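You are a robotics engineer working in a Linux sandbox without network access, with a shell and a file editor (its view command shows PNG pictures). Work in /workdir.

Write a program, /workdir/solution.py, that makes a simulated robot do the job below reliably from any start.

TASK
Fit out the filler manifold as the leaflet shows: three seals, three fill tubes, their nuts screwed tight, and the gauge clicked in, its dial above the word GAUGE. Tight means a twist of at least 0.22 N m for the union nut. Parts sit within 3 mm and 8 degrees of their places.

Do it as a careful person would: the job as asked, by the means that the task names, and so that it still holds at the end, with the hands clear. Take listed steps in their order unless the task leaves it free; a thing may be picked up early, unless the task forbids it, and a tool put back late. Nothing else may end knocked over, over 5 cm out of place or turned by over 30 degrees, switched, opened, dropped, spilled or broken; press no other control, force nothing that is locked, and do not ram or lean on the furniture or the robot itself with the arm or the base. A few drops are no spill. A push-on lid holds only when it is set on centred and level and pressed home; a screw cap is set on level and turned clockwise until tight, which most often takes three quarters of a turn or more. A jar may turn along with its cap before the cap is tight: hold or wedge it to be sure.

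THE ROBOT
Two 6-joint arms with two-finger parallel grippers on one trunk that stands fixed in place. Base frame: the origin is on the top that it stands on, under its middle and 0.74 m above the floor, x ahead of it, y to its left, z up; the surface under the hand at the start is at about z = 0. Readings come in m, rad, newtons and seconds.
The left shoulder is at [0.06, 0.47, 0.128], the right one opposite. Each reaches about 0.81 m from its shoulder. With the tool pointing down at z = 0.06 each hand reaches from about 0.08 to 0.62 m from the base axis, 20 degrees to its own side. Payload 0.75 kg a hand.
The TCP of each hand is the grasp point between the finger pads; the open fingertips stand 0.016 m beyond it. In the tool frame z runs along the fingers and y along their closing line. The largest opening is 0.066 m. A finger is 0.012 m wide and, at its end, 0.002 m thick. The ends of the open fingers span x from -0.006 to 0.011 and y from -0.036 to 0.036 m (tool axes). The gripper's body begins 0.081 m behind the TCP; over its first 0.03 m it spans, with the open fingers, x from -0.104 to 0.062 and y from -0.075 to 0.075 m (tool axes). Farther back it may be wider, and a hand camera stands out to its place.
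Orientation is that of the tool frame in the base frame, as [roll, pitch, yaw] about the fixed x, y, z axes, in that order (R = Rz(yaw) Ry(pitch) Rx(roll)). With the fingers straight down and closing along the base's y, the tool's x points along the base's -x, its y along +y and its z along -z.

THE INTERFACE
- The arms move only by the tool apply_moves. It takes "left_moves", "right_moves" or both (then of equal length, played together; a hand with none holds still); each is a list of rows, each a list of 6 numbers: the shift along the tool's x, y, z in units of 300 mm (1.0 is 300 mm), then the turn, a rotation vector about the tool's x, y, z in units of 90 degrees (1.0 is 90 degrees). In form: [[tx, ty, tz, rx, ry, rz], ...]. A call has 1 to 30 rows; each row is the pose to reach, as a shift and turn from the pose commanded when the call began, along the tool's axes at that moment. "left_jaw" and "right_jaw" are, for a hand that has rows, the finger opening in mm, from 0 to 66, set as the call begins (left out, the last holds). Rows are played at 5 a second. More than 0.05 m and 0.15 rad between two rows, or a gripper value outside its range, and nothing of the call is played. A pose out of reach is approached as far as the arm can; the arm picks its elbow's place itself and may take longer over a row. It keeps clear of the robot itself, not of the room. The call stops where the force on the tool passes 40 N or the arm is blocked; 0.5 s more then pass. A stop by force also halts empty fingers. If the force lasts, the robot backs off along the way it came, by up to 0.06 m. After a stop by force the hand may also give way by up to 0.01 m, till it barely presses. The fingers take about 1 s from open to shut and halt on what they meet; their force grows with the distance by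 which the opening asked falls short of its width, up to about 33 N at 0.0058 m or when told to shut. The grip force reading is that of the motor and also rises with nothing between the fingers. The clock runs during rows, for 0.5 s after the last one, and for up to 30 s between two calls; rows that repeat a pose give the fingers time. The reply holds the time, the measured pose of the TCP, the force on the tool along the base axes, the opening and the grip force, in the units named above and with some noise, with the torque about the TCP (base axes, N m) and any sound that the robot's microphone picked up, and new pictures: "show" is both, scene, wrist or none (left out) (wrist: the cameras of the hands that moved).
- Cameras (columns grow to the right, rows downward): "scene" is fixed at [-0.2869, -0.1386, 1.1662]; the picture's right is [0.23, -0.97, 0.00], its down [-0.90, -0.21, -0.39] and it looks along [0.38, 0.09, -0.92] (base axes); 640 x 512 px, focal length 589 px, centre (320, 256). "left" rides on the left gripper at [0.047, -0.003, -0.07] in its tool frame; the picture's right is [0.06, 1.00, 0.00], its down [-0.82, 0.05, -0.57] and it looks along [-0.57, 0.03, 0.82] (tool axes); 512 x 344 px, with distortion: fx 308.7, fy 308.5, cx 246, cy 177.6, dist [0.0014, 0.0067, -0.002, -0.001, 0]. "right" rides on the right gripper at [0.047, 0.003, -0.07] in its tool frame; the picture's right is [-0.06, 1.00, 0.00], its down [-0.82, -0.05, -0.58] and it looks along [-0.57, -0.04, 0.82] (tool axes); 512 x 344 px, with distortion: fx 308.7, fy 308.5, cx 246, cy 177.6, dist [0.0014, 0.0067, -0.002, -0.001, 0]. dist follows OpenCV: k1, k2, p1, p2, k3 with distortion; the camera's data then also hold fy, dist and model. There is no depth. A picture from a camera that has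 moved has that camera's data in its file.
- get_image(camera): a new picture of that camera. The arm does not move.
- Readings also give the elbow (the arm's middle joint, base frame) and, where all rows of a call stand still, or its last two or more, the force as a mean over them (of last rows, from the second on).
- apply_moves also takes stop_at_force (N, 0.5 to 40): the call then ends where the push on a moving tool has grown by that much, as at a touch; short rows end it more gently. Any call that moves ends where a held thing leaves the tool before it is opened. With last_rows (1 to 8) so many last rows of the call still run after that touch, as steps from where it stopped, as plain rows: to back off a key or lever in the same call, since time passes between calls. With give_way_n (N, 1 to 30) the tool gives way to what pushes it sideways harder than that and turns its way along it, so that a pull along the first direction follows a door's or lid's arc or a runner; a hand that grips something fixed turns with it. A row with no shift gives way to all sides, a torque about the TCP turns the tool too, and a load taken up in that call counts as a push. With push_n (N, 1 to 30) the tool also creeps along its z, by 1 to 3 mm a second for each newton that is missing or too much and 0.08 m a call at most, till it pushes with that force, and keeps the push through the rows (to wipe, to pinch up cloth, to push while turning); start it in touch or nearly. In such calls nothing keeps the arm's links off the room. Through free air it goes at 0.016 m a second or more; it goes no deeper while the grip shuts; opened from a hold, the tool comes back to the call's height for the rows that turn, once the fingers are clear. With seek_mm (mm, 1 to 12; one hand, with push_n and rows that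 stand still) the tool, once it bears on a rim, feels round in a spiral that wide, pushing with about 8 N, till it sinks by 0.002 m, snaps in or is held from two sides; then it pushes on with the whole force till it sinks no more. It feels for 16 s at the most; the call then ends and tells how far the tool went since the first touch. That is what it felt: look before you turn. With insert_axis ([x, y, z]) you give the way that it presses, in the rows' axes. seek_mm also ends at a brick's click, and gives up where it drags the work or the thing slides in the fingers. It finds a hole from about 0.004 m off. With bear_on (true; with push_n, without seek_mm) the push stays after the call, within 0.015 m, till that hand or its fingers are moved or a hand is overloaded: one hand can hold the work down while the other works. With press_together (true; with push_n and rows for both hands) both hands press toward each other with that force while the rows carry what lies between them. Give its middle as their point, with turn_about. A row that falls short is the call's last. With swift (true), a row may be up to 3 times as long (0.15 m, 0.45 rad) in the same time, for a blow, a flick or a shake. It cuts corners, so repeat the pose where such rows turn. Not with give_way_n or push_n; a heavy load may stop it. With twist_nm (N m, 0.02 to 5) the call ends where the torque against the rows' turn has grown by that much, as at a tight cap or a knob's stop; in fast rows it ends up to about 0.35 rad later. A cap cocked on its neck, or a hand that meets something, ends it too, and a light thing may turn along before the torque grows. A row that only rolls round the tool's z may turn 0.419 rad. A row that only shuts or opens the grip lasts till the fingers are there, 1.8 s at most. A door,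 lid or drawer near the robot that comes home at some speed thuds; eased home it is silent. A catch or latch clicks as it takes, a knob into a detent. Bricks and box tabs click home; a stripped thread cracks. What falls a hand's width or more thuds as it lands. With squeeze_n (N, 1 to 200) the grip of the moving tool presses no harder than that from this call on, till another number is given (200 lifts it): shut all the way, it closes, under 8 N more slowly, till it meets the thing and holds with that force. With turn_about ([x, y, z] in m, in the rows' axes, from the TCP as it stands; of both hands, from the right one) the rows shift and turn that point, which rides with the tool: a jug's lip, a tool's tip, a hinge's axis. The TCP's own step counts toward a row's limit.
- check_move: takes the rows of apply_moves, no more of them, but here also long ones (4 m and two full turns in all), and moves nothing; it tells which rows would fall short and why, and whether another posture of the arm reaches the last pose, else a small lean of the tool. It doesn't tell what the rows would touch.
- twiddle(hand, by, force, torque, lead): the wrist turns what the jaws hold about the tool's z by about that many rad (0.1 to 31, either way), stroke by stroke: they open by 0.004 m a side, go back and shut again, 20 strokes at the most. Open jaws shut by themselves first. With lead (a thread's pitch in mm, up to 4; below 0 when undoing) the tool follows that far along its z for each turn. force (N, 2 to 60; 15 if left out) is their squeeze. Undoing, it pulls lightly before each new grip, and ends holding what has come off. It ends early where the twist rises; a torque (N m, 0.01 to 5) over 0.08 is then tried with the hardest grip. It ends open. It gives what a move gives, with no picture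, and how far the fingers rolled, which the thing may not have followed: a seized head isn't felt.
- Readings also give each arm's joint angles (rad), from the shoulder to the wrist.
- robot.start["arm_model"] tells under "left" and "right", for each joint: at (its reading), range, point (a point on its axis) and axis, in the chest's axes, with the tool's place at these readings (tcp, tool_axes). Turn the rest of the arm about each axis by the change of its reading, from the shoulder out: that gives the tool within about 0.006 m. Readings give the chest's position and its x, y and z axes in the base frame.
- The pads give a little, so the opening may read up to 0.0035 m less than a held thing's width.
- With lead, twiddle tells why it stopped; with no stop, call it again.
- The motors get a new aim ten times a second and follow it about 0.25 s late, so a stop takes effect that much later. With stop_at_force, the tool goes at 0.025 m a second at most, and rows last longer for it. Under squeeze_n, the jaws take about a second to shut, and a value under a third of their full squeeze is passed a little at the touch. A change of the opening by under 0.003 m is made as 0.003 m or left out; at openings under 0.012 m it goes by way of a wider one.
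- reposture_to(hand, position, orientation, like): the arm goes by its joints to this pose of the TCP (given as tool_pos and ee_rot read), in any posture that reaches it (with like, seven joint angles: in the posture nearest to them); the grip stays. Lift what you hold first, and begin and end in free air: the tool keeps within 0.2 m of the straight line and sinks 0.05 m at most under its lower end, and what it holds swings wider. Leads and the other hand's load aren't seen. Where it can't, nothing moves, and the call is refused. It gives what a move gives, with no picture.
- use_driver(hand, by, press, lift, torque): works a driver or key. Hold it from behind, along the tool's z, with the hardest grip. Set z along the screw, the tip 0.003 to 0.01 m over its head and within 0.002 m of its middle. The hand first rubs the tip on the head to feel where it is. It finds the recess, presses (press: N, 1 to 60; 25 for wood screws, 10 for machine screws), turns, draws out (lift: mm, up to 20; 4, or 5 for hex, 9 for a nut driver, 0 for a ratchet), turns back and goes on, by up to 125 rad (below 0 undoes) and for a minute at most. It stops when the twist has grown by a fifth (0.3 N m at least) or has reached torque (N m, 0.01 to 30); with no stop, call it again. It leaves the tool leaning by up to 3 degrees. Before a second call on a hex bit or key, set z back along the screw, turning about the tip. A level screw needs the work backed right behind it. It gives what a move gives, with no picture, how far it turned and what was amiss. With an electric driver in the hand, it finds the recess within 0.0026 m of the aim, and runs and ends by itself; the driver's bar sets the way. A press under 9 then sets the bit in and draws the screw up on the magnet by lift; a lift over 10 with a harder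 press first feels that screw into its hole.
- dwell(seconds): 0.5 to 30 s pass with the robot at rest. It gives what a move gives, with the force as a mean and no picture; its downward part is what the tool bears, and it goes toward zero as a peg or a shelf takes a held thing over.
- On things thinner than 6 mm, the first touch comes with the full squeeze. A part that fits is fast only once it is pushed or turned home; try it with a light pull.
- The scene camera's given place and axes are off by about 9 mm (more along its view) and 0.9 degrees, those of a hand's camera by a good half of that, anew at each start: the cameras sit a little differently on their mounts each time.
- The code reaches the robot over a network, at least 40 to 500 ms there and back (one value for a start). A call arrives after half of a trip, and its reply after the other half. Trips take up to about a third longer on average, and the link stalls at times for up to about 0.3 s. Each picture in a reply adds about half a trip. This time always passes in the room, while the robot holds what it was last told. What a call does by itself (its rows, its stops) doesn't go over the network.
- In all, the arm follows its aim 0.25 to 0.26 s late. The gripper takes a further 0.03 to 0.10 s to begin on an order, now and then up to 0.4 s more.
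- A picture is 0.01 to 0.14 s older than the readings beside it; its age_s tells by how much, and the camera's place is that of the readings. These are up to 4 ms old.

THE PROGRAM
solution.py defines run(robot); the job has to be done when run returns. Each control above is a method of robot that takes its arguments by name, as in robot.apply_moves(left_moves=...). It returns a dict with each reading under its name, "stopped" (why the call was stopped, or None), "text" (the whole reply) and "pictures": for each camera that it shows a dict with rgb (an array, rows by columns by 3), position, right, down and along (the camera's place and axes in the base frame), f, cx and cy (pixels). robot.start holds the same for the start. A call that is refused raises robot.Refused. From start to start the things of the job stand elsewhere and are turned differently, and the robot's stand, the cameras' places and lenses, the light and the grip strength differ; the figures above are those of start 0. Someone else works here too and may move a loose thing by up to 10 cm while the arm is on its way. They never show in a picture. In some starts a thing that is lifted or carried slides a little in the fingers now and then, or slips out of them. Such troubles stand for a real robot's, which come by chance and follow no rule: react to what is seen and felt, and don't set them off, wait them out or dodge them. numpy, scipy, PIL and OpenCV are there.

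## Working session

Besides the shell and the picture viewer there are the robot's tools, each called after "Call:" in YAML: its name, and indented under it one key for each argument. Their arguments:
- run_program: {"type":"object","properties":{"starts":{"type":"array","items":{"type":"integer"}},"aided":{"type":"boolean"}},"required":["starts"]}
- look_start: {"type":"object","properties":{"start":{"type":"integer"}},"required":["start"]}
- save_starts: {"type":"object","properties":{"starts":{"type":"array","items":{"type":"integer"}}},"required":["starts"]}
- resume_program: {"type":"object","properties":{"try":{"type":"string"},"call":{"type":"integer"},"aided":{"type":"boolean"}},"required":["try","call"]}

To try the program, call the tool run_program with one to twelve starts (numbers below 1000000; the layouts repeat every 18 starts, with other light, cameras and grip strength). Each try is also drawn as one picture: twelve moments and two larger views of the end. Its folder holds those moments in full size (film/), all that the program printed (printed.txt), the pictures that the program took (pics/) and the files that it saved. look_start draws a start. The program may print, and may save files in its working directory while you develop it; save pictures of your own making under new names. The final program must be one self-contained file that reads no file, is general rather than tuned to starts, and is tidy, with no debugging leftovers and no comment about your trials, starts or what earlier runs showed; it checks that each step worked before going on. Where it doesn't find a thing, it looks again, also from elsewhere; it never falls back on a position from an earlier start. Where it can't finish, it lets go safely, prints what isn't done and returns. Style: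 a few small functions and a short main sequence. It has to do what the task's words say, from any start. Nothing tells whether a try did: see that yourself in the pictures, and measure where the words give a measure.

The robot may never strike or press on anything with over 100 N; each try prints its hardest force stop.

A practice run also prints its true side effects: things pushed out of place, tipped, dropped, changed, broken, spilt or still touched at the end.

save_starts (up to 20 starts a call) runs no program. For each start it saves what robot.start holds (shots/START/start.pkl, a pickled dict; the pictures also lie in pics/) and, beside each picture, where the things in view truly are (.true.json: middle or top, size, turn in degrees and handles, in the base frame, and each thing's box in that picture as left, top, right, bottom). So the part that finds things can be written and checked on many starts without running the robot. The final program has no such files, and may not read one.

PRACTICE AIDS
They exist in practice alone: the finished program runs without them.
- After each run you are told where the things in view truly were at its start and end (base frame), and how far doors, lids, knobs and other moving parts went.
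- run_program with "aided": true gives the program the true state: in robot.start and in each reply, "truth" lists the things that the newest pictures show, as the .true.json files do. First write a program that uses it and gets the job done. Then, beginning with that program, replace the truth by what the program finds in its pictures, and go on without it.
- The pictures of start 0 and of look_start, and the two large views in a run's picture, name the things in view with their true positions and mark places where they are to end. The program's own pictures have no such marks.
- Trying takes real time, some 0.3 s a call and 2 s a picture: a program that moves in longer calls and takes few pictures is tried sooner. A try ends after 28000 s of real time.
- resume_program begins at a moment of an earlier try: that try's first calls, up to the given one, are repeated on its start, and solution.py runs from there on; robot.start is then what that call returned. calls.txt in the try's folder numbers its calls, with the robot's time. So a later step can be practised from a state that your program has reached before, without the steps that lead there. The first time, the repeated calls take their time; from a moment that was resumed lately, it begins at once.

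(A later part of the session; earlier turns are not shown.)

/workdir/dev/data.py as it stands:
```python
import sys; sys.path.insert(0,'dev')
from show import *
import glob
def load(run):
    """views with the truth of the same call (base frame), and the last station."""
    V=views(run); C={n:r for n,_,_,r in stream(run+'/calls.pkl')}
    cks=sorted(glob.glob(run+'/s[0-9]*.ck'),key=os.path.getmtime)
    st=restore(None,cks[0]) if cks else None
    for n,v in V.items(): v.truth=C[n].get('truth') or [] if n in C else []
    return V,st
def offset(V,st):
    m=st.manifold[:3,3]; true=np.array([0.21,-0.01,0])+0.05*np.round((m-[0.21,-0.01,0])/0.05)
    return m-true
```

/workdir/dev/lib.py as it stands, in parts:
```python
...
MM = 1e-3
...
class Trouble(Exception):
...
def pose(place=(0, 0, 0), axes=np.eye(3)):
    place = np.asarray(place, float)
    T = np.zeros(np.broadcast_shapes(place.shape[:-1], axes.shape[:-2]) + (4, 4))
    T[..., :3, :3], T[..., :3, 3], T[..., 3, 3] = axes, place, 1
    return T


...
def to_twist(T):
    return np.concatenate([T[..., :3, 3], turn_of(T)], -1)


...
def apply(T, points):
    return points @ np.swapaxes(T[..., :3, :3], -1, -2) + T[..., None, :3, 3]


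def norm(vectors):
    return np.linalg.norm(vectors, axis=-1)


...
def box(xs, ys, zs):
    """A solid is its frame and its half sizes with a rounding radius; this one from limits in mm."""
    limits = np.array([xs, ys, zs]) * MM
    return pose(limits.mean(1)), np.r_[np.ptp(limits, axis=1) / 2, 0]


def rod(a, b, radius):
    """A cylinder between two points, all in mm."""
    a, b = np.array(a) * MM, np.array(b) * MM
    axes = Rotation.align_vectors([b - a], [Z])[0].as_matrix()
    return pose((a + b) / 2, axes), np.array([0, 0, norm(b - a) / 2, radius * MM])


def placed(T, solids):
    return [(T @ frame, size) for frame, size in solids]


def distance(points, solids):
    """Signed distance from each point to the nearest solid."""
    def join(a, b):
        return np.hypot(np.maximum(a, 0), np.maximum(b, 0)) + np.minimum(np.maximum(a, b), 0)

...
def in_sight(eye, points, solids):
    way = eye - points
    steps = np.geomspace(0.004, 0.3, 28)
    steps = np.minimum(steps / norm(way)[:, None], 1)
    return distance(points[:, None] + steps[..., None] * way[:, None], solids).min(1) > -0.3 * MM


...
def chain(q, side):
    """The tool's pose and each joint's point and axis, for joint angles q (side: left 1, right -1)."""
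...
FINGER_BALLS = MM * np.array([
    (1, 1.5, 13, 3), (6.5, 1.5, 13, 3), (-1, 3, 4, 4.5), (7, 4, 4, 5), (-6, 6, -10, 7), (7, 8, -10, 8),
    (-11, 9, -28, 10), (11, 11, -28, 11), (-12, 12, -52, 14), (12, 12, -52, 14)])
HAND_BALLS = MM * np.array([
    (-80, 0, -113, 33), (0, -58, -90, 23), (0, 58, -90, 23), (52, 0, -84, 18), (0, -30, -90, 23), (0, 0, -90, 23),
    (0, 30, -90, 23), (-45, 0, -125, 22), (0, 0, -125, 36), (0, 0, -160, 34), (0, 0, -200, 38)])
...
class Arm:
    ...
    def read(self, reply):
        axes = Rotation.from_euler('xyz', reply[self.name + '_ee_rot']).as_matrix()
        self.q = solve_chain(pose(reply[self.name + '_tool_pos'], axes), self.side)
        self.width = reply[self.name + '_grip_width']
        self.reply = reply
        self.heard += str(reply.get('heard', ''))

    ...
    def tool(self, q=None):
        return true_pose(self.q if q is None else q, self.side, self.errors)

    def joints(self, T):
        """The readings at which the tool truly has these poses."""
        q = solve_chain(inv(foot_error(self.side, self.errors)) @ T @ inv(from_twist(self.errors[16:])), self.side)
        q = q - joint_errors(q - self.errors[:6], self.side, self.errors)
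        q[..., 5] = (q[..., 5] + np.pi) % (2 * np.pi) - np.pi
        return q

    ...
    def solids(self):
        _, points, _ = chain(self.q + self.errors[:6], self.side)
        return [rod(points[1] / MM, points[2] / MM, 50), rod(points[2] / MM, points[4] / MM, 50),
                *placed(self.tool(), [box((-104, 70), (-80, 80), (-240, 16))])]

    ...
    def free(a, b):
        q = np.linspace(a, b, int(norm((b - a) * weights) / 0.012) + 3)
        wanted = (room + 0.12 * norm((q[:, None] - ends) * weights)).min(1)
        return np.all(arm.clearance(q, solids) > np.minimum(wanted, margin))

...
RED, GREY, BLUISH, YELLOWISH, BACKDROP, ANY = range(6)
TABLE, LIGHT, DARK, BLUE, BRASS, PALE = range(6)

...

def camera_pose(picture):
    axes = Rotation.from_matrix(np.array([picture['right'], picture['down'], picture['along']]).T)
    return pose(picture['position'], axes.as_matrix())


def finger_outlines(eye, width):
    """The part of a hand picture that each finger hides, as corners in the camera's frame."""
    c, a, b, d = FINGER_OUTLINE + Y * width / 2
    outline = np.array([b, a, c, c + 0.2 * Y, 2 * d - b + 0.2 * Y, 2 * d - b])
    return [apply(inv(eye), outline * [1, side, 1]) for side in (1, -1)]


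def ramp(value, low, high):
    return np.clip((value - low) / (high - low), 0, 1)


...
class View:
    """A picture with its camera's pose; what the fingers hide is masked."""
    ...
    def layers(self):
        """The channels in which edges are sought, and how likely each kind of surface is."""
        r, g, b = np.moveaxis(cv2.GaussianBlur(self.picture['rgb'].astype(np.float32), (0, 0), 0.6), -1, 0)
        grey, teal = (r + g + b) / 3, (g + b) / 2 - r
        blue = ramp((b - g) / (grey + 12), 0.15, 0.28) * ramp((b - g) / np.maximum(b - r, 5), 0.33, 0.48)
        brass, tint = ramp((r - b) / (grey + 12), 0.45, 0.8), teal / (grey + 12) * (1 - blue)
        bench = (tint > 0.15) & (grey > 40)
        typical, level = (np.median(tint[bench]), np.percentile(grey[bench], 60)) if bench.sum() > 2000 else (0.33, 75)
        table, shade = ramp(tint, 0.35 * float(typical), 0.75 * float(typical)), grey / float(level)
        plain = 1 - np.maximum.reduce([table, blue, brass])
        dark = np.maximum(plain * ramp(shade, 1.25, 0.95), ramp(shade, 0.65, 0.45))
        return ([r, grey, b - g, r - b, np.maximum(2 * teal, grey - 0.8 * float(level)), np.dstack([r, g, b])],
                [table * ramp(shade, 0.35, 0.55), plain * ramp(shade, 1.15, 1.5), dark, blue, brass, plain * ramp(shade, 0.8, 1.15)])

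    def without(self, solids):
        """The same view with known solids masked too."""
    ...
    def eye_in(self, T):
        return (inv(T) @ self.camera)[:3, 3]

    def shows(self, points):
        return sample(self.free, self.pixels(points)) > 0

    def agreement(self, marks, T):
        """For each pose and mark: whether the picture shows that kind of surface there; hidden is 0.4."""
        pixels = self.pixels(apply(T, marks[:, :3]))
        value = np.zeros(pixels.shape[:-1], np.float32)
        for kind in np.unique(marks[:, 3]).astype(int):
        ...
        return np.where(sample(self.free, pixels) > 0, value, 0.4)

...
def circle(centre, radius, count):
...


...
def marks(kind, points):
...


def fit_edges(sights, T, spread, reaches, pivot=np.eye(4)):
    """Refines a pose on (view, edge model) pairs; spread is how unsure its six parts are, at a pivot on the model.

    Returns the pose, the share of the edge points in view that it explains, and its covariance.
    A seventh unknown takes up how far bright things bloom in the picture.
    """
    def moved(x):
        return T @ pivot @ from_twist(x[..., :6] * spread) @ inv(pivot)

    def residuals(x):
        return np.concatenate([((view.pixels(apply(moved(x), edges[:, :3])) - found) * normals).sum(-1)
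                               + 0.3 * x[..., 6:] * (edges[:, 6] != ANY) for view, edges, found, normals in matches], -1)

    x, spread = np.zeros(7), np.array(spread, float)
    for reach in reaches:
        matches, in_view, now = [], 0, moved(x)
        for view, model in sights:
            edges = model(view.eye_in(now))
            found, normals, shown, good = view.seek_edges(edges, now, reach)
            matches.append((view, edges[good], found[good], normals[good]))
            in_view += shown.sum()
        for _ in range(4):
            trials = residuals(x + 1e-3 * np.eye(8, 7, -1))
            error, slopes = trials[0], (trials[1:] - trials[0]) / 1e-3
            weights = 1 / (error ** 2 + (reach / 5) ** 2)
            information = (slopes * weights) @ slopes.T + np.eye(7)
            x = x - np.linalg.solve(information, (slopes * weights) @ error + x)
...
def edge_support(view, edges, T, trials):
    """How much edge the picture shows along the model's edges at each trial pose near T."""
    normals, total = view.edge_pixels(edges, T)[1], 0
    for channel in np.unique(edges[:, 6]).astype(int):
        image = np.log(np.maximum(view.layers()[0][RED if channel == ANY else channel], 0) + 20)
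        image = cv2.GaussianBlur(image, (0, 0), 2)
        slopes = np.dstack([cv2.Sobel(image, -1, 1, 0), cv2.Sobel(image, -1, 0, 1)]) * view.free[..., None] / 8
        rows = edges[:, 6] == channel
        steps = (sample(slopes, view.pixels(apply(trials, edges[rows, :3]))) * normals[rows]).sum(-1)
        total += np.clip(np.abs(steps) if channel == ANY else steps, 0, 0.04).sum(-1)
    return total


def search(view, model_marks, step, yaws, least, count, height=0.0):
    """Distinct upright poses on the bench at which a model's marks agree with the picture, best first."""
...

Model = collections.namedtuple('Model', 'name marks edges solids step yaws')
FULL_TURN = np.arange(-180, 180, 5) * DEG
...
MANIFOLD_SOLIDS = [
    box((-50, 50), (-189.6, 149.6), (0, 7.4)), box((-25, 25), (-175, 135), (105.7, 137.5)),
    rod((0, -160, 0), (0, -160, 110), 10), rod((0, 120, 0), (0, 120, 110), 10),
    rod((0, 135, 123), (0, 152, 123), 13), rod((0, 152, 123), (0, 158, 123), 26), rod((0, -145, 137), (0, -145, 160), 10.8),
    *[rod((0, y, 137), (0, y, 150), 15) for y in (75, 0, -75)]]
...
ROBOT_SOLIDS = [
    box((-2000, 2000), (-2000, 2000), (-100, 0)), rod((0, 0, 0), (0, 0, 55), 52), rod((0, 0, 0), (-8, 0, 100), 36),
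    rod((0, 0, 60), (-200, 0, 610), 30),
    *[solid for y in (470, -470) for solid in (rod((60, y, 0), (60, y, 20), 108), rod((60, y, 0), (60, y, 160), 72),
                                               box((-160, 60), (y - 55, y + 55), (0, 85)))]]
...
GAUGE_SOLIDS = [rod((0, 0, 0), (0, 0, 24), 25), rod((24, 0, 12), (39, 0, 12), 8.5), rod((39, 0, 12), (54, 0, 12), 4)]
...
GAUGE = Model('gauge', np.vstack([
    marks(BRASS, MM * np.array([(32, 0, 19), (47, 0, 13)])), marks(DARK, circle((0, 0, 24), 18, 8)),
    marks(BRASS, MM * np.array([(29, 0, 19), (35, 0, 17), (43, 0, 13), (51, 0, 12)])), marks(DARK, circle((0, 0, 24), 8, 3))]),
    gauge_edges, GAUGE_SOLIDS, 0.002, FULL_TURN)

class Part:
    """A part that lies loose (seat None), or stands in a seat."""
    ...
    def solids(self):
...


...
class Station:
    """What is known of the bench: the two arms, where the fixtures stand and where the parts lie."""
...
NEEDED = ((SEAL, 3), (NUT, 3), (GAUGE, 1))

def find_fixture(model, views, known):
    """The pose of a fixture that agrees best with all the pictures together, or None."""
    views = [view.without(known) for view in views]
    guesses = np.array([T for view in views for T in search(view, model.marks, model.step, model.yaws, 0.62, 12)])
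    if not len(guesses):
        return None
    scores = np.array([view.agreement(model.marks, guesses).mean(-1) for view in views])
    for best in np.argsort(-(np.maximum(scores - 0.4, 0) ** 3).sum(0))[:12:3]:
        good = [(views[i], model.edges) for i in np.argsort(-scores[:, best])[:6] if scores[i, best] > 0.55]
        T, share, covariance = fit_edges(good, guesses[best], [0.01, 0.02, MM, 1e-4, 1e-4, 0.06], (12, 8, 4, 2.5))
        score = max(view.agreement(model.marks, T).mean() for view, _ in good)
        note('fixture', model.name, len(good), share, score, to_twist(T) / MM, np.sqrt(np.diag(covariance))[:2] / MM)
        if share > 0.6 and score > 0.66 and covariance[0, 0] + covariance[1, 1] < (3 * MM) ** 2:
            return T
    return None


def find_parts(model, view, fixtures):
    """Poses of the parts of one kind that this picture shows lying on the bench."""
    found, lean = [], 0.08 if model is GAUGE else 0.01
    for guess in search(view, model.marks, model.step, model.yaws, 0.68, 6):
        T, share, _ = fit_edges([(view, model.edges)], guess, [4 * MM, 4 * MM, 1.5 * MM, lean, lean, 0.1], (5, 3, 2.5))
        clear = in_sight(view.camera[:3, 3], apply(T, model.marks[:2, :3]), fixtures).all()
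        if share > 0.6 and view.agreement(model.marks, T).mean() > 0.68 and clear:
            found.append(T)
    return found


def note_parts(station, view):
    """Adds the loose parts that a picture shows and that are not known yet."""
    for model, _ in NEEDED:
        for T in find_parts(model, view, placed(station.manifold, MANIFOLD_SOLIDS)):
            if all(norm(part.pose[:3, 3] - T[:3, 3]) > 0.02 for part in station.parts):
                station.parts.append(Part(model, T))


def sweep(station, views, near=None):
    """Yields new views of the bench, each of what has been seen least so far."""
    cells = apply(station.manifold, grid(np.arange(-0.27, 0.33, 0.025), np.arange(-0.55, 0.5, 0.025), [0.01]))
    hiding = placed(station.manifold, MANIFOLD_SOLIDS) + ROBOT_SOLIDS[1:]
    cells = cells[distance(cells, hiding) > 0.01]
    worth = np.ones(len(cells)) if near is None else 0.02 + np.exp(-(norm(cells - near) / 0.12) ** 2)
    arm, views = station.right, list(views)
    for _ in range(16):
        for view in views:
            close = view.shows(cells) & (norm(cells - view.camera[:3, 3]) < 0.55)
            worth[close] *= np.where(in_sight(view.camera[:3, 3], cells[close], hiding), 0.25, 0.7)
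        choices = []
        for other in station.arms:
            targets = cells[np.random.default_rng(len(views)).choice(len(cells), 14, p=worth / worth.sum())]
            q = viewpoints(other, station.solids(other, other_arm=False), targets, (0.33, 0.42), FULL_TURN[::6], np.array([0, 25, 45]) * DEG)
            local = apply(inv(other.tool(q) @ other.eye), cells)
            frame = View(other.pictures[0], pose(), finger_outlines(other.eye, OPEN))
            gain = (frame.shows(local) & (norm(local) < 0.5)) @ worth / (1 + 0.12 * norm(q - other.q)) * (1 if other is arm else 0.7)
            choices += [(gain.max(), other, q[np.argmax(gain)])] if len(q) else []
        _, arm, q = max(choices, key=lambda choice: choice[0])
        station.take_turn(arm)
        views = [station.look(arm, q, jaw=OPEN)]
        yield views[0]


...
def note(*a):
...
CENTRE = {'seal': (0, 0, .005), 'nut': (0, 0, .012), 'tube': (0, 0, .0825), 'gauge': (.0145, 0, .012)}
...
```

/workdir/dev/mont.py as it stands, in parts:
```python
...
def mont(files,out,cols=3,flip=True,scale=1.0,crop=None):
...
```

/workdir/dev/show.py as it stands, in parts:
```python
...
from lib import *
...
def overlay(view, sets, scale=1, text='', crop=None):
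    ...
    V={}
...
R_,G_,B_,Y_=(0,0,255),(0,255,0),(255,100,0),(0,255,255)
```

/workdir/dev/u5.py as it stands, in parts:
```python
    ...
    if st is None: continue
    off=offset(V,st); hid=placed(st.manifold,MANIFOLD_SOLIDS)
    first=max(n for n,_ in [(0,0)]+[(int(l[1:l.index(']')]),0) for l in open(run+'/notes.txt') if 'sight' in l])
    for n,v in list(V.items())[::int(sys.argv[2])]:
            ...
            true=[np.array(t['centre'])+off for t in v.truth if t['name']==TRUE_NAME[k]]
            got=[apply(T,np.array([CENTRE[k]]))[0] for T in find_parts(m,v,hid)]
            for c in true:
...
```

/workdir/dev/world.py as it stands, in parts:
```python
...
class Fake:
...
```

Call:
run_program:
  starts: [0]
  aided: true

```text
start 0: the program ran to its end; ended at 50 s after 180 calls; force stops 0; side effects: none; picture: runs/027_start0/film.png
truly, at the start (base frame, m): tube seal middle [0.374, -0.033, 0.005], turned 160.0 degrees; fill tube middle [0.135, 0.26, 0.089], turned -90.0 degrees; tube seal middle [0.085, -0.097, 0.005], turned 148.0 degrees; fill tube middle [0.2, 0.26, 0.089], turned -90.0 degrees; tube seal middle [0.102, -0.197, 0.005], turned 59.0 degrees; fill tube middle [0.265, 0.26, 0.089], turned -90.0 degrees; union nut middle [0.091, -0.31, 0.012], turned -39.0 degrees; union nut middle [0.201, -0.285, 0.012], turned -139.0 degrees; union nut middle [0.015, -0.246, 0.012], turned 47.0 degrees; pressure gauge middle [0.275, -0.48, 0.012], turned 135.0 degrees; leaflet middle [0.462, -0.394, 0.133], turned -89.0 degrees
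truly, at the end (base frame, m): tube seal middle [0.374, -0.033, 0.005], turned 160.0 degrees; fill tube middle [0.135, 0.26, 0.089], turned -90.0 degrees; tube seal middle [0.085, -0.097, 0.005], turned 148.0 degrees; fill tube middle [0.2, 0.26, 0.089], turned -90.0 degrees; tube seal middle [0.102, -0.197, 0.005], turned 59.0 degrees; fill tube middle [0.265, 0.26, 0.089], turned -90.0 degrees; union nut middle [0.091, -0.31, 0.012], turned -39.0 degrees; union nut middle [0.201, -0.285, 0.012], turned -139.0 degrees; union nut middle [0.015, -0.246, 0.012], turned 47.0 degrees; pressure gauge middle [0.275, -0.48, 0.012], turned 135.0 degrees; leaflet middle [0.462, -0.394, 0.133], turned -89.0 degrees
```

```bash
cd /workdir; python3 - <<'E'
import pickle,re,collections
o=pickle.load(open('runs/027_start0/probe.pkl','rb'))
print(collections.Counter(re.sub(r'[0-9.]+','N',t)[:260] for *_,t in o).most_common(8))
for kind in('mast','foot'):
    print(kind,' '.join('%d%s'%(g*1e3,'' if 'short' not in t or 'no row' in t else 'X') for k,s,q,g,t in sorted(o,key=lambda r:r[3]) if k==kind))
E
```

```text
[('every row is in reach', 58), ("right hand would fall short: row N, N (row N: the arm would meet the robot's body; short by N m and N rad; no clear posture reaches the last pose from here)", 14), ("left hand would fall short: row N (row N: the arm would meet the robot's body; short by N m and N rad; no clear posture reaches the last pose from here)", 9), ("left hand would fall short: row N, N (row N: the arm would meet the robot's body; short by N m and N rad; no clear posture reaches the last pose from here)", 8), ("right hand would fall short: row N (row N: the arm would meet the robot's body; short by N m and N rad; no clear posture reaches the last pose from here; it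 does with the tool turned by [N, N, -N] rad about the base axes)", 7), ("left hand would fall short: row N, N, N, N, N, N, N, N (row N: the arm would meet the robot's body; short by N m and N rad; another posture of the arm reaches the last pose)", 6), ("left hand would fall short: row N (row N: the arm would meet the robot's body; short by N m and N rad; no clear posture reaches the last pose from here; it does with the tool turned by [-N, N, N] rad about the base axes)", 5), ("right hand would fall short: row N (row N: the arm would meet the robot's body; short by N m and N rad; no clear posture reaches the last pose from here; it does with the tool turned by [N, N, N] rad about the base axes)", 5)]
mast -19X -18X -17X -16X -16X -14X -13X -13X -13X -13 -12X -10X -10X -10X -10X -9X -8X -8X -7X -7 -4X -3X -1 0 0X 0 2 3X 3X 3 3 3 5 5X 6 6 7X 8 8X 8X 9 9 9 10X 10 11X 11 11 11 12X 14 14 15X 15 16X 16 16X 17X 18 19 19X 20 21 21 22 22X 22 23 24 25X 25 25X 26 27X 27 28X 28 28X 28X 28 29X 30 30 30X 31X 31 33 33 33 34X
foot -18X -18X -18X -18X -17X -17X -17X -17X -16X -16X -14X -13X -13X -13X -12X -11X -11X -10X -8X -8X -7X -7X -7X -6X -5X -5X -4X -4X -3X -3X -2X -2X -1X 0X 0X 0 0X 0X 0X 2X 2X 2X 3X 4X 4X 5X 5X 5X 6X 6X 7X 10X 11X 12X 12X 13X 14 14X 14X 15X 16X 16 16 16X 17X 19 20 20X 22X 22X 23X 23 24 24 25X 25X 26X 28X 29X 29 29X 29 29 30 30X 31X 31 31X 32X 34X
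```

```bash
cd /workdir; cat > dev/g2.py <<'E'
from world import *
import re
o=pickle.load(open('runs/027_start0/probe.pkl','rb')); st=Station(Fake(0)); D=[]
for kind,side,q,g,t in o:
    arm=st.left if side==1 else st.right; T=arm.tool(q); P=T[:3,3]; c=np.array([0,0,0]) if kind=='mast' else np.array([0.06,0.47*side,0])
    up=arm.joints(pose(0.12*(P-c)/norm(P-c)*[1,1,0]+0.05*Z)@T); path=np.vstack([np.linspace(arm.q,up,14)[1:],np.linspace(up,q,5)[1:]])
    m=re.search(r'short: row ([\d, ]+) \(',t); bad=[int(x) for x in m.group(1).split(',')] if m else []
    first=min(bad) if bad else 99
    for k,p in enumerate(path,1):
        if k<=first: D.append((side,p,k==first,t if k==first else ''))
def gaps(q,side,w=0.066):
    T=chain(q,side)[0]
    finger = FINGER_BALLS + [0, w / 2, 0, 0]
    balls = np.vstack([HAND_BALLS, finger, finger * [1, -1, 1, 1]])
    P=apply(T,balls[:,:3]); out=[]; y=470*side; pts=chain(q,side)[1]
    for name,s in (('foot',[rod((60,y,0),(60,y,160),72)]),('plate',[rod((60,y,0),(60,y,20),108)]),('box',[box((-160,60),(y-55,y+55),(0,85))]),('mbase',ROBOT_SOLIDS[1:2]),('mast',ROBOT_SOLIDS[2:4]),('upper',[rod(pts[1]/MM,pts[2]/MM,45)])):
        d=distance(P,s)-balls[:,3]; out.append((round(float(d.min())*1e3),name,int(d.argmin())))
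    return min(out)
if __name__=='__main__':
    G=[(gaps(p,s),bad,t) for s,p,bad,t in D]
    for name in ('foot','plate','box','mbase','mast','upper'):
        print(name,' '.join('%d:%d%s'%(g[0],g[2],'X'*bad) for g,bad,t in sorted(G,key=lambda r:r[0]) if g[1]==name and (bad or g[0]<22)))
E
python3 dev/g2.py
```

```text
foot -19:0X -17:2X -17:3X -10:0X -7:2X -6:0X -5:3X -4:1X -4:3X 0:0 0:1X 0:1X 4:1X 7:1X 7:9X 9:0 11:1X 11:1X 11:1X 11:3X 12:2X 12:2 13:3X 13:3 15:2X 15:3X 16:0 16:2X 17:0 17:2X 20:2X 21:2X 22:1X 23:2X 24:1X 27:0X 29:1X 108:1X 127:2X 133:17X 141:2X 153:0X 153:0X 153:0X 159:0X 172:2X
plate -12:22X -12:22X -11:14X -8:12 -8:13X -6:14X -4:14X -4:22X -2:21X -2:21X 0:12X 0:26X 3:16X 5:12X 5:26X 8:22X 9:11X 9:16X 9:22 9:25X 9:26X 10:22 11:12X 11:25X 13:26X 14:11X 14:16 14:16 15:24X 15:26 16:12X 16:14 20:22 20:26X 21:12X 116:21X 147:15X 164:11X
box -5:19X 5:18X 7:20X 14:3X 19:19 21:18
mbase -20:14X -17:25X -13:28X -10:27X -10:28X 1:14 1:18 1:27 4:28 8:29 10:27 10:29 12:28 12:30 16:27 18:27
mast -50:1X -35:0X -30:0X -26:3X -25:7X -25:18X -24:22X -22:3X -21:0X -20:20X -18:0X -17:3X -16:3X -13:0 -13:1X -13:1X -11:2X -10:2X -10:2X -7:0 -4:19X -3:2 -1:2 -1:2 1:20X 2:1 3:2 4:0X 4:0 4:3 5:0 5:1X 6:0 6:3 6:18 9:0 9:2 11:0 12:0 12:2 14:0 14:0 14:1 15:0 15:1 16:0 16:3 16:3 17:1 18:0 18:1 19:1 19:3 19:25 20:0 20:0 20:2 20:2 20:2 21:0 21:0 29:1X 36:2X 53:2X 75:1X 86:0X 94:1X 97:1X 98:0X 99:1X 104:2X 105:2X 107:0X 115:0X 118:2X 121:0X 122:0X 137:17X 147:17X 152:27X
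upper 187:1X 189:1X
```

```bash
cd /workdir; python3 - <<'E'
import re
def sub(f,a,b,n=1):
    s=open('src/'+f).read(); assert s.count(a)>=1,(f,a); assert n!=1 or s.count(a)==1,(f,a,s.count(a)); open('src/'+f,'w').write(s.replace(a,b))
sub('c_vision.py',"TABLE, LIGHT, DARK, BLUE, BRASS, PALE = range(6)","TABLE, LIGHT, DARK, BLUE, BRASS, PALE, PLAIN = range(7)")
sub('c_vision.py',"plain * ramp(shade, 0.8, 1.15)])","plain * ramp(shade, 0.8, 1.15),\n                 np.maximum(plain, dark)])")
sub('d_models.py',"rod((60, y, 0), (60, y, 20), 108), rod((60, y, 0), (60, y, 160), 72),","rod((60, y, 0), (60, y, 26), 118), rod((60, y, 0), (60, y, 160), 88),")
sub('d_models.py',"""    marks(BRASS, MM * np.array([(32, 0, 19), (47, 0, 13)])), marks(DARK, circle((0, 0, 24), 18, 8)),
    marks(BRASS, MM * np.array([(29, 0, 19), (35, 0, 17), (43, 0, 13), (51, 0, 12)])), marks(DARK, circle((0, 0, 24), 8, 3))]),""",
"""    marks(BRASS, MM * np.array([(44, 0, 13), (36, 0, 16)])), marks(PLAIN, circle((0, 0, 24), 19, 8)),
    marks(BRASS, MM * np.array([(33, 5, 16), (33, -5, 16), (41, 0, 13), (47, 0, 13), (51, 0, 12)])),
    marks(TABLE, MM * np.array([(48, 14, 12), (48, -14, 12), (-42, 0, 12)]))]),""")
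E
cat > dev/sub.py <<'E'
def sub(f,a,b,n=1):
    s=open('/workdir/src/'+f).read(); assert s.count(a)>=1,(f,a); assert n!=1 or s.count(a)==1,(f,a,s.count(a)); open('/workdir/src/'+f,'w').write(s.replace(a,b))
def cut(f,a,b,new):
    """replace from the text a up to (not including) the text b"""
    s=open('/workdir/src/'+f).read(); assert s.count(a)==1,(f,a,s.count(a)); i=s.index(a); j=len(s) if b is None else s.index(b,i+1); open('/workdir/src/'+f,'w').write(s[:i]+new+s[j:])
E
cat src/*.py dev/hook.py > dev/lib.py; python3 dev/u5.py 'runs/026*' 1
```

```text
gauge<0.4 17 of 21; gauge<0.55 65 of 72; nut false 62 of 62; nut<0.25 14 of 16; nut<0.4 91 of 93; nut<0.55 260 of 263; seal<0.25 41 of 41; seal<0.4 40 of 41; seal<0.55 193 of 198; 
views 684 s/view 0.12765275595480935
```

```bash
cd /workdir; cat > dev/p4.py <<'E'
from data import *
ims=[]
for run in sorted(glob.glob('runs/026*')):
    V,st=load(run); off=offset(V,st)
    first=max(int(l[1:l.index(']')]) for l in open(run+'/notes.txt') if 'sight' in l)
    for n,v in V.items():
        arm=st.left if v.name=='left' else st.right
        if v.w<0.06 and n<first: continue
        tr=v.truth; v=View(v.picture,arm.tool(v.q)@arm.eye,finger_outlines(arm.eye,v.w))
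        for t in tr:
            if t['name']!='pressure gauge': continue
            c=np.array(t['centre'])+off; ring=circle((0,0,0),35,8)+c
            if c[2]<0.02 and norm(c-v.camera[:3,3])<0.55 and v.shows(ring).all() and in_sight(v.camera[:3,3],ring,st.fixtures+ROBOT_SOLIDS[1:]).all():
                if not any(norm(apply(T,np.array([CENTRE['gauge']]))[0]-c)<0.012 for T in find_parts(GAUGE,v,placed(st.manifold,MANIFOLD_SOLIDS))):
                    G=search(v,GAUGE.marks,GAUGE.step,GAUGE.yaws,0.3,6); G=[g for g in G if norm(g[:3,3]-c)<0.04]
                    if not G: print(run[-1],n,'no guess'); ims.append(overlay(v,[],3,n,(c,45))); continue
                    T,share,_=fit_edges([(v,GAUGE.edges)],G[0],[4*MM,4*MM,1.5*MM,.08,.08,.1],(5,3,2.5))
                    print(run[-1],n,v.agreement(GAUGE.marks,G[0]).round(1),round(share,2),v.agreement(GAUGE.marks,T).mean())
                    ims.append(overlay(v,[(apply(T,GAUGE.edges(v.eye_in(T))[:,:3]),G_),(apply(G[0],GAUGE.marks[:,:3]),R_)],3,n,(c,45)))
mont(ims,'v/m.png',6,scale=1)
E
python3 dev/p4.py
```

```text
1 52 [1. 1. 1. 1. 1. 1. 1. 1. 1. 1. 1. 1. 1. 1. 1. 1. 1. 0.] 0.55 0.9382869
1 103 [1.  1.  1.  1.  1.  1.  1.  0.9 1.  1.  1.  1.  1.  1.  0.9 0.6 1.  0.8] 0.57 0.90226674
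2 38 [1. 1. 1. 1. 1. 1. 1. 1. 1. 1. 1. 1. 1. 1. 1. 1. 1. 1.] 0.45 1.0
4 29 [1.  1.  1.  1.  1.  1.  1.  1.  1.  1.  0.7 0.9 1.  1.  1.  1.  0.4 1. ] 0.5 0.9370883
4 32 no guess
4 189 [1. 1. 1. 1. 1. 1. 1. 1. 1. 1. 1. 0. 1. 1. 1. 1. 1. 1.] 0.58 0.9347175
4 210 no guess
4 226 no guess
4 259 no guess
5 25 [1.  1.  1.  1.  1.  1.  1.  1.  1.  1.  1.  1.  1.  1.  1.  0.5 0.2 1. ] 0.48 0.88552815
6 57 no guess
```

View /workdir/v/m.png

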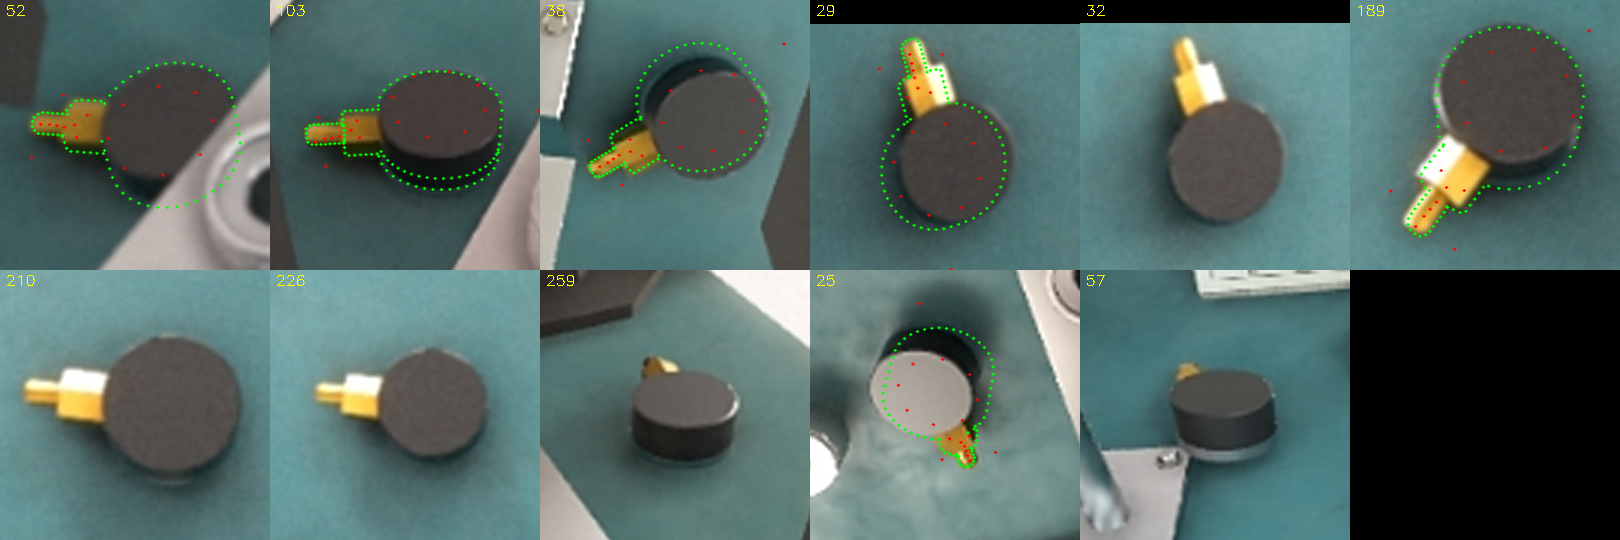

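```bash
cd /workdir; python3 - <<'E'
import sys; sys.path.insert(0,'dev')
from sub import *
sub('c_vision.py',"ramp((r - b) / (grey + 12), 0.45, 0.8)","ramp((r - b) / (grey + 12), 0.3, 0.55)")
sub('c_vision.py','''def fit_edges(sights, T, spread, reaches, pivot=np.eye(4)):
    """Refines a pose on (view, edge model) pairs; spread is how unsure its six parts are, at a pivot on the model.

    Returns the pose, the share of the edge points in view that it explains, and its covariance.
    A seventh unknown takes up how far bright things bloom in the picture.
    """''','''def fit_edges(sights, T, spread, reaches=(6, 4, 2.5), pivot=np.eye(4), wide=False):
    """Refines a pose on (view, edge model) pairs; spread is how unsure its six parts are, at a pivot on the model.

    With wide, it begins from the best of many trial poses. A seventh unknown takes up how far bright things bloom.
    Returns the pose, the share of the edge points in view that it explains, and its covariance.
    """''')
sub('c_vision.py','''    x, spread = np.zeros(7), np.array(spread, float)
''','''    x, spread = np.zeros(7), np.array(spread, float)
    for scale in (1.5, 0.4) if wide else ():
        trials = x + scale * SCATTER
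        support = sum(edge_support(view, model(view.eye_in(moved(x))), moved(x), moved(trials)) for view, model in sights)
        x = trials[np.argmax(support * (1 - 0.008 * norm(trials) ** 2))]
''')
sub('c_vision.py','''

def camera_pose(picture):''','''SCATTER = np.pad(np.random.default_rng(0).normal(size=(2500, 6)), ((1, 0), (0, 1)))


def camera_pose(picture):''')
# cache the slopes
sub('c_vision.py','''        image = np.log(np.maximum(view.layers()[0][RED if channel == ANY else channel], 0) + 20)
        image = cv2.GaussianBlur(image, (0, 0), 2)
        slopes = np.dstack([cv2.Sobel(image, -1, 1, 0), cv2.Sobel(image, -1, 0, 1)]) * view.free[..., None] / 8
''','''        image = np.log(np.maximum(view.layers()[0][RED if channel == ANY else channel], 0) + 20)
        image = cv2.GaussianBlur(image, (0, 0), 2)
        slopes = np.dstack([cv2.Sobel(image, -1, 1, 0), cv2.Sobel(image, -1, 0, 1)]) * view.free[..., None] / 8
''')
cut('f_survey.py','def find_fixture(','def sweep(','''def find_fixture(model, views, known):
    """The pose of a fixture that agrees best with all the pictures together, or None."""
    views = [view.without(known) for view in views]
    guesses = np.array([T for view in views for T in search(view, model.marks, model.step, model.yaws, 0.62, 12)])
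    if not len(guesses):
        return None
    scores, fits = np.array([view.agreement(model.marks, guesses).mean(-1) for view in views]), []
    for best in np.argsort(-(np.maximum(scores - 0.4, 0) ** 3).sum(0))[:12:3]:
        good = [(views[i], model.edges) for i in np.argsort(-scores[:, best])[:6] if scores[i, best] > 0.55]
        T, share, covariance = fit_edges(good, guesses[best], [0.012, 0.012, MM, 1e-4, 1e-4, 0.04], (8, 4, 2.5), wide=True)
        score = max(view.agreement(model.marks, T).mean() for view, _ in good)
        note('fixture', model.name, len(good), share, score, to_twist(T) / MM, np.sqrt(np.diag(covariance))[:2] / MM)
        if share > 0.68 and score > 0.66 and covariance[0, 0] + covariance[1, 1] < (3 * MM) ** 2:
            fits.append((share * score, T))
    return max(fits, key=lambda fit: fit[0])[1] if fits else None


def find_parts(model, view, fixtures):
    """Poses of the parts of one kind that this picture shows lying on the bench."""
    found = []
    for guess in search(view, model.marks, model.step, model.yaws, 0.68, 6):
        if in_sight(view.camera[:3, 3], apply(guess, model.marks[2:4, :3]), fixtures).all():
            T, share, _ = fit_edges([(view, model.edges)], guess, model.spread, (5, 3, 2.5), wide=model is GAUGE)
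            if share > 0.6 and view.agreement(model.marks, T).mean() > 0.68:
                found.append(T)
    return found


def note_parts(station, view):
    """Adds the loose parts that a picture shows and that are not known yet."""
    view = view.without([solid for part in station.parts if part.seat for solid in part.solids()])
    for model, _ in NEEDED:
        for T in find_parts(model, view, station.fixtures):
            if all(norm(part.pose[:3, 3] - T[:3, 3]) > 0.02 for part in station.parts):
                station.parts.append(Part(model, T))


''')
sub('d_models.py',"Model = collections.namedtuple('Model', 'name marks edges solids step yaws')","""# Marks and edges are what pictures show of a thing; step and yaws are how it is sought, spread how unsure that leaves it.
Model = collections.namedtuple('Model', 'name marks edges solids step yaws spread', defaults=[(4 * MM, 4 * MM, 1.2 * MM, 1e-4, 1e-4, 1e-4)])""")
sub('d_models.py',"gauge_edges, GAUGE_SOLIDS, 0.002, FULL_TURN)","gauge_edges, GAUGE_SOLIDS, 0.002, FULL_TURN, (4 * MM, 4 * MM, 2 * MM, 0.05, 0.05, 0.12))")
E
sed -i 's/hid=placed(st.manifold,MANIFOLD_SOLIDS)/hid=st.fixtures; tubes=[s for p in st.parts if p.seat for s in p.solids()]/; s/find_parts(m,v,hid)/find_parts(m,v.without(tubes),hid)/' dev/u5.py
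cat src/*.py dev/hook.py > dev/lib.py; python3 dev/u5.py 'runs/026*' 1
```

```text
gauge false 2 of 2; gauge<0.4 20 of 21; gauge<0.55 69 of 72; nut false 13 of 13; nut<0.25 14 of 16; nut<0.4 91 of 93; nut<0.55 260 of 263; seal<0.25 41 of 41; seal<0.4 40 of 41; seal<0.55 192 of 198; 
views 684 s/view 0.1767584242318806
```

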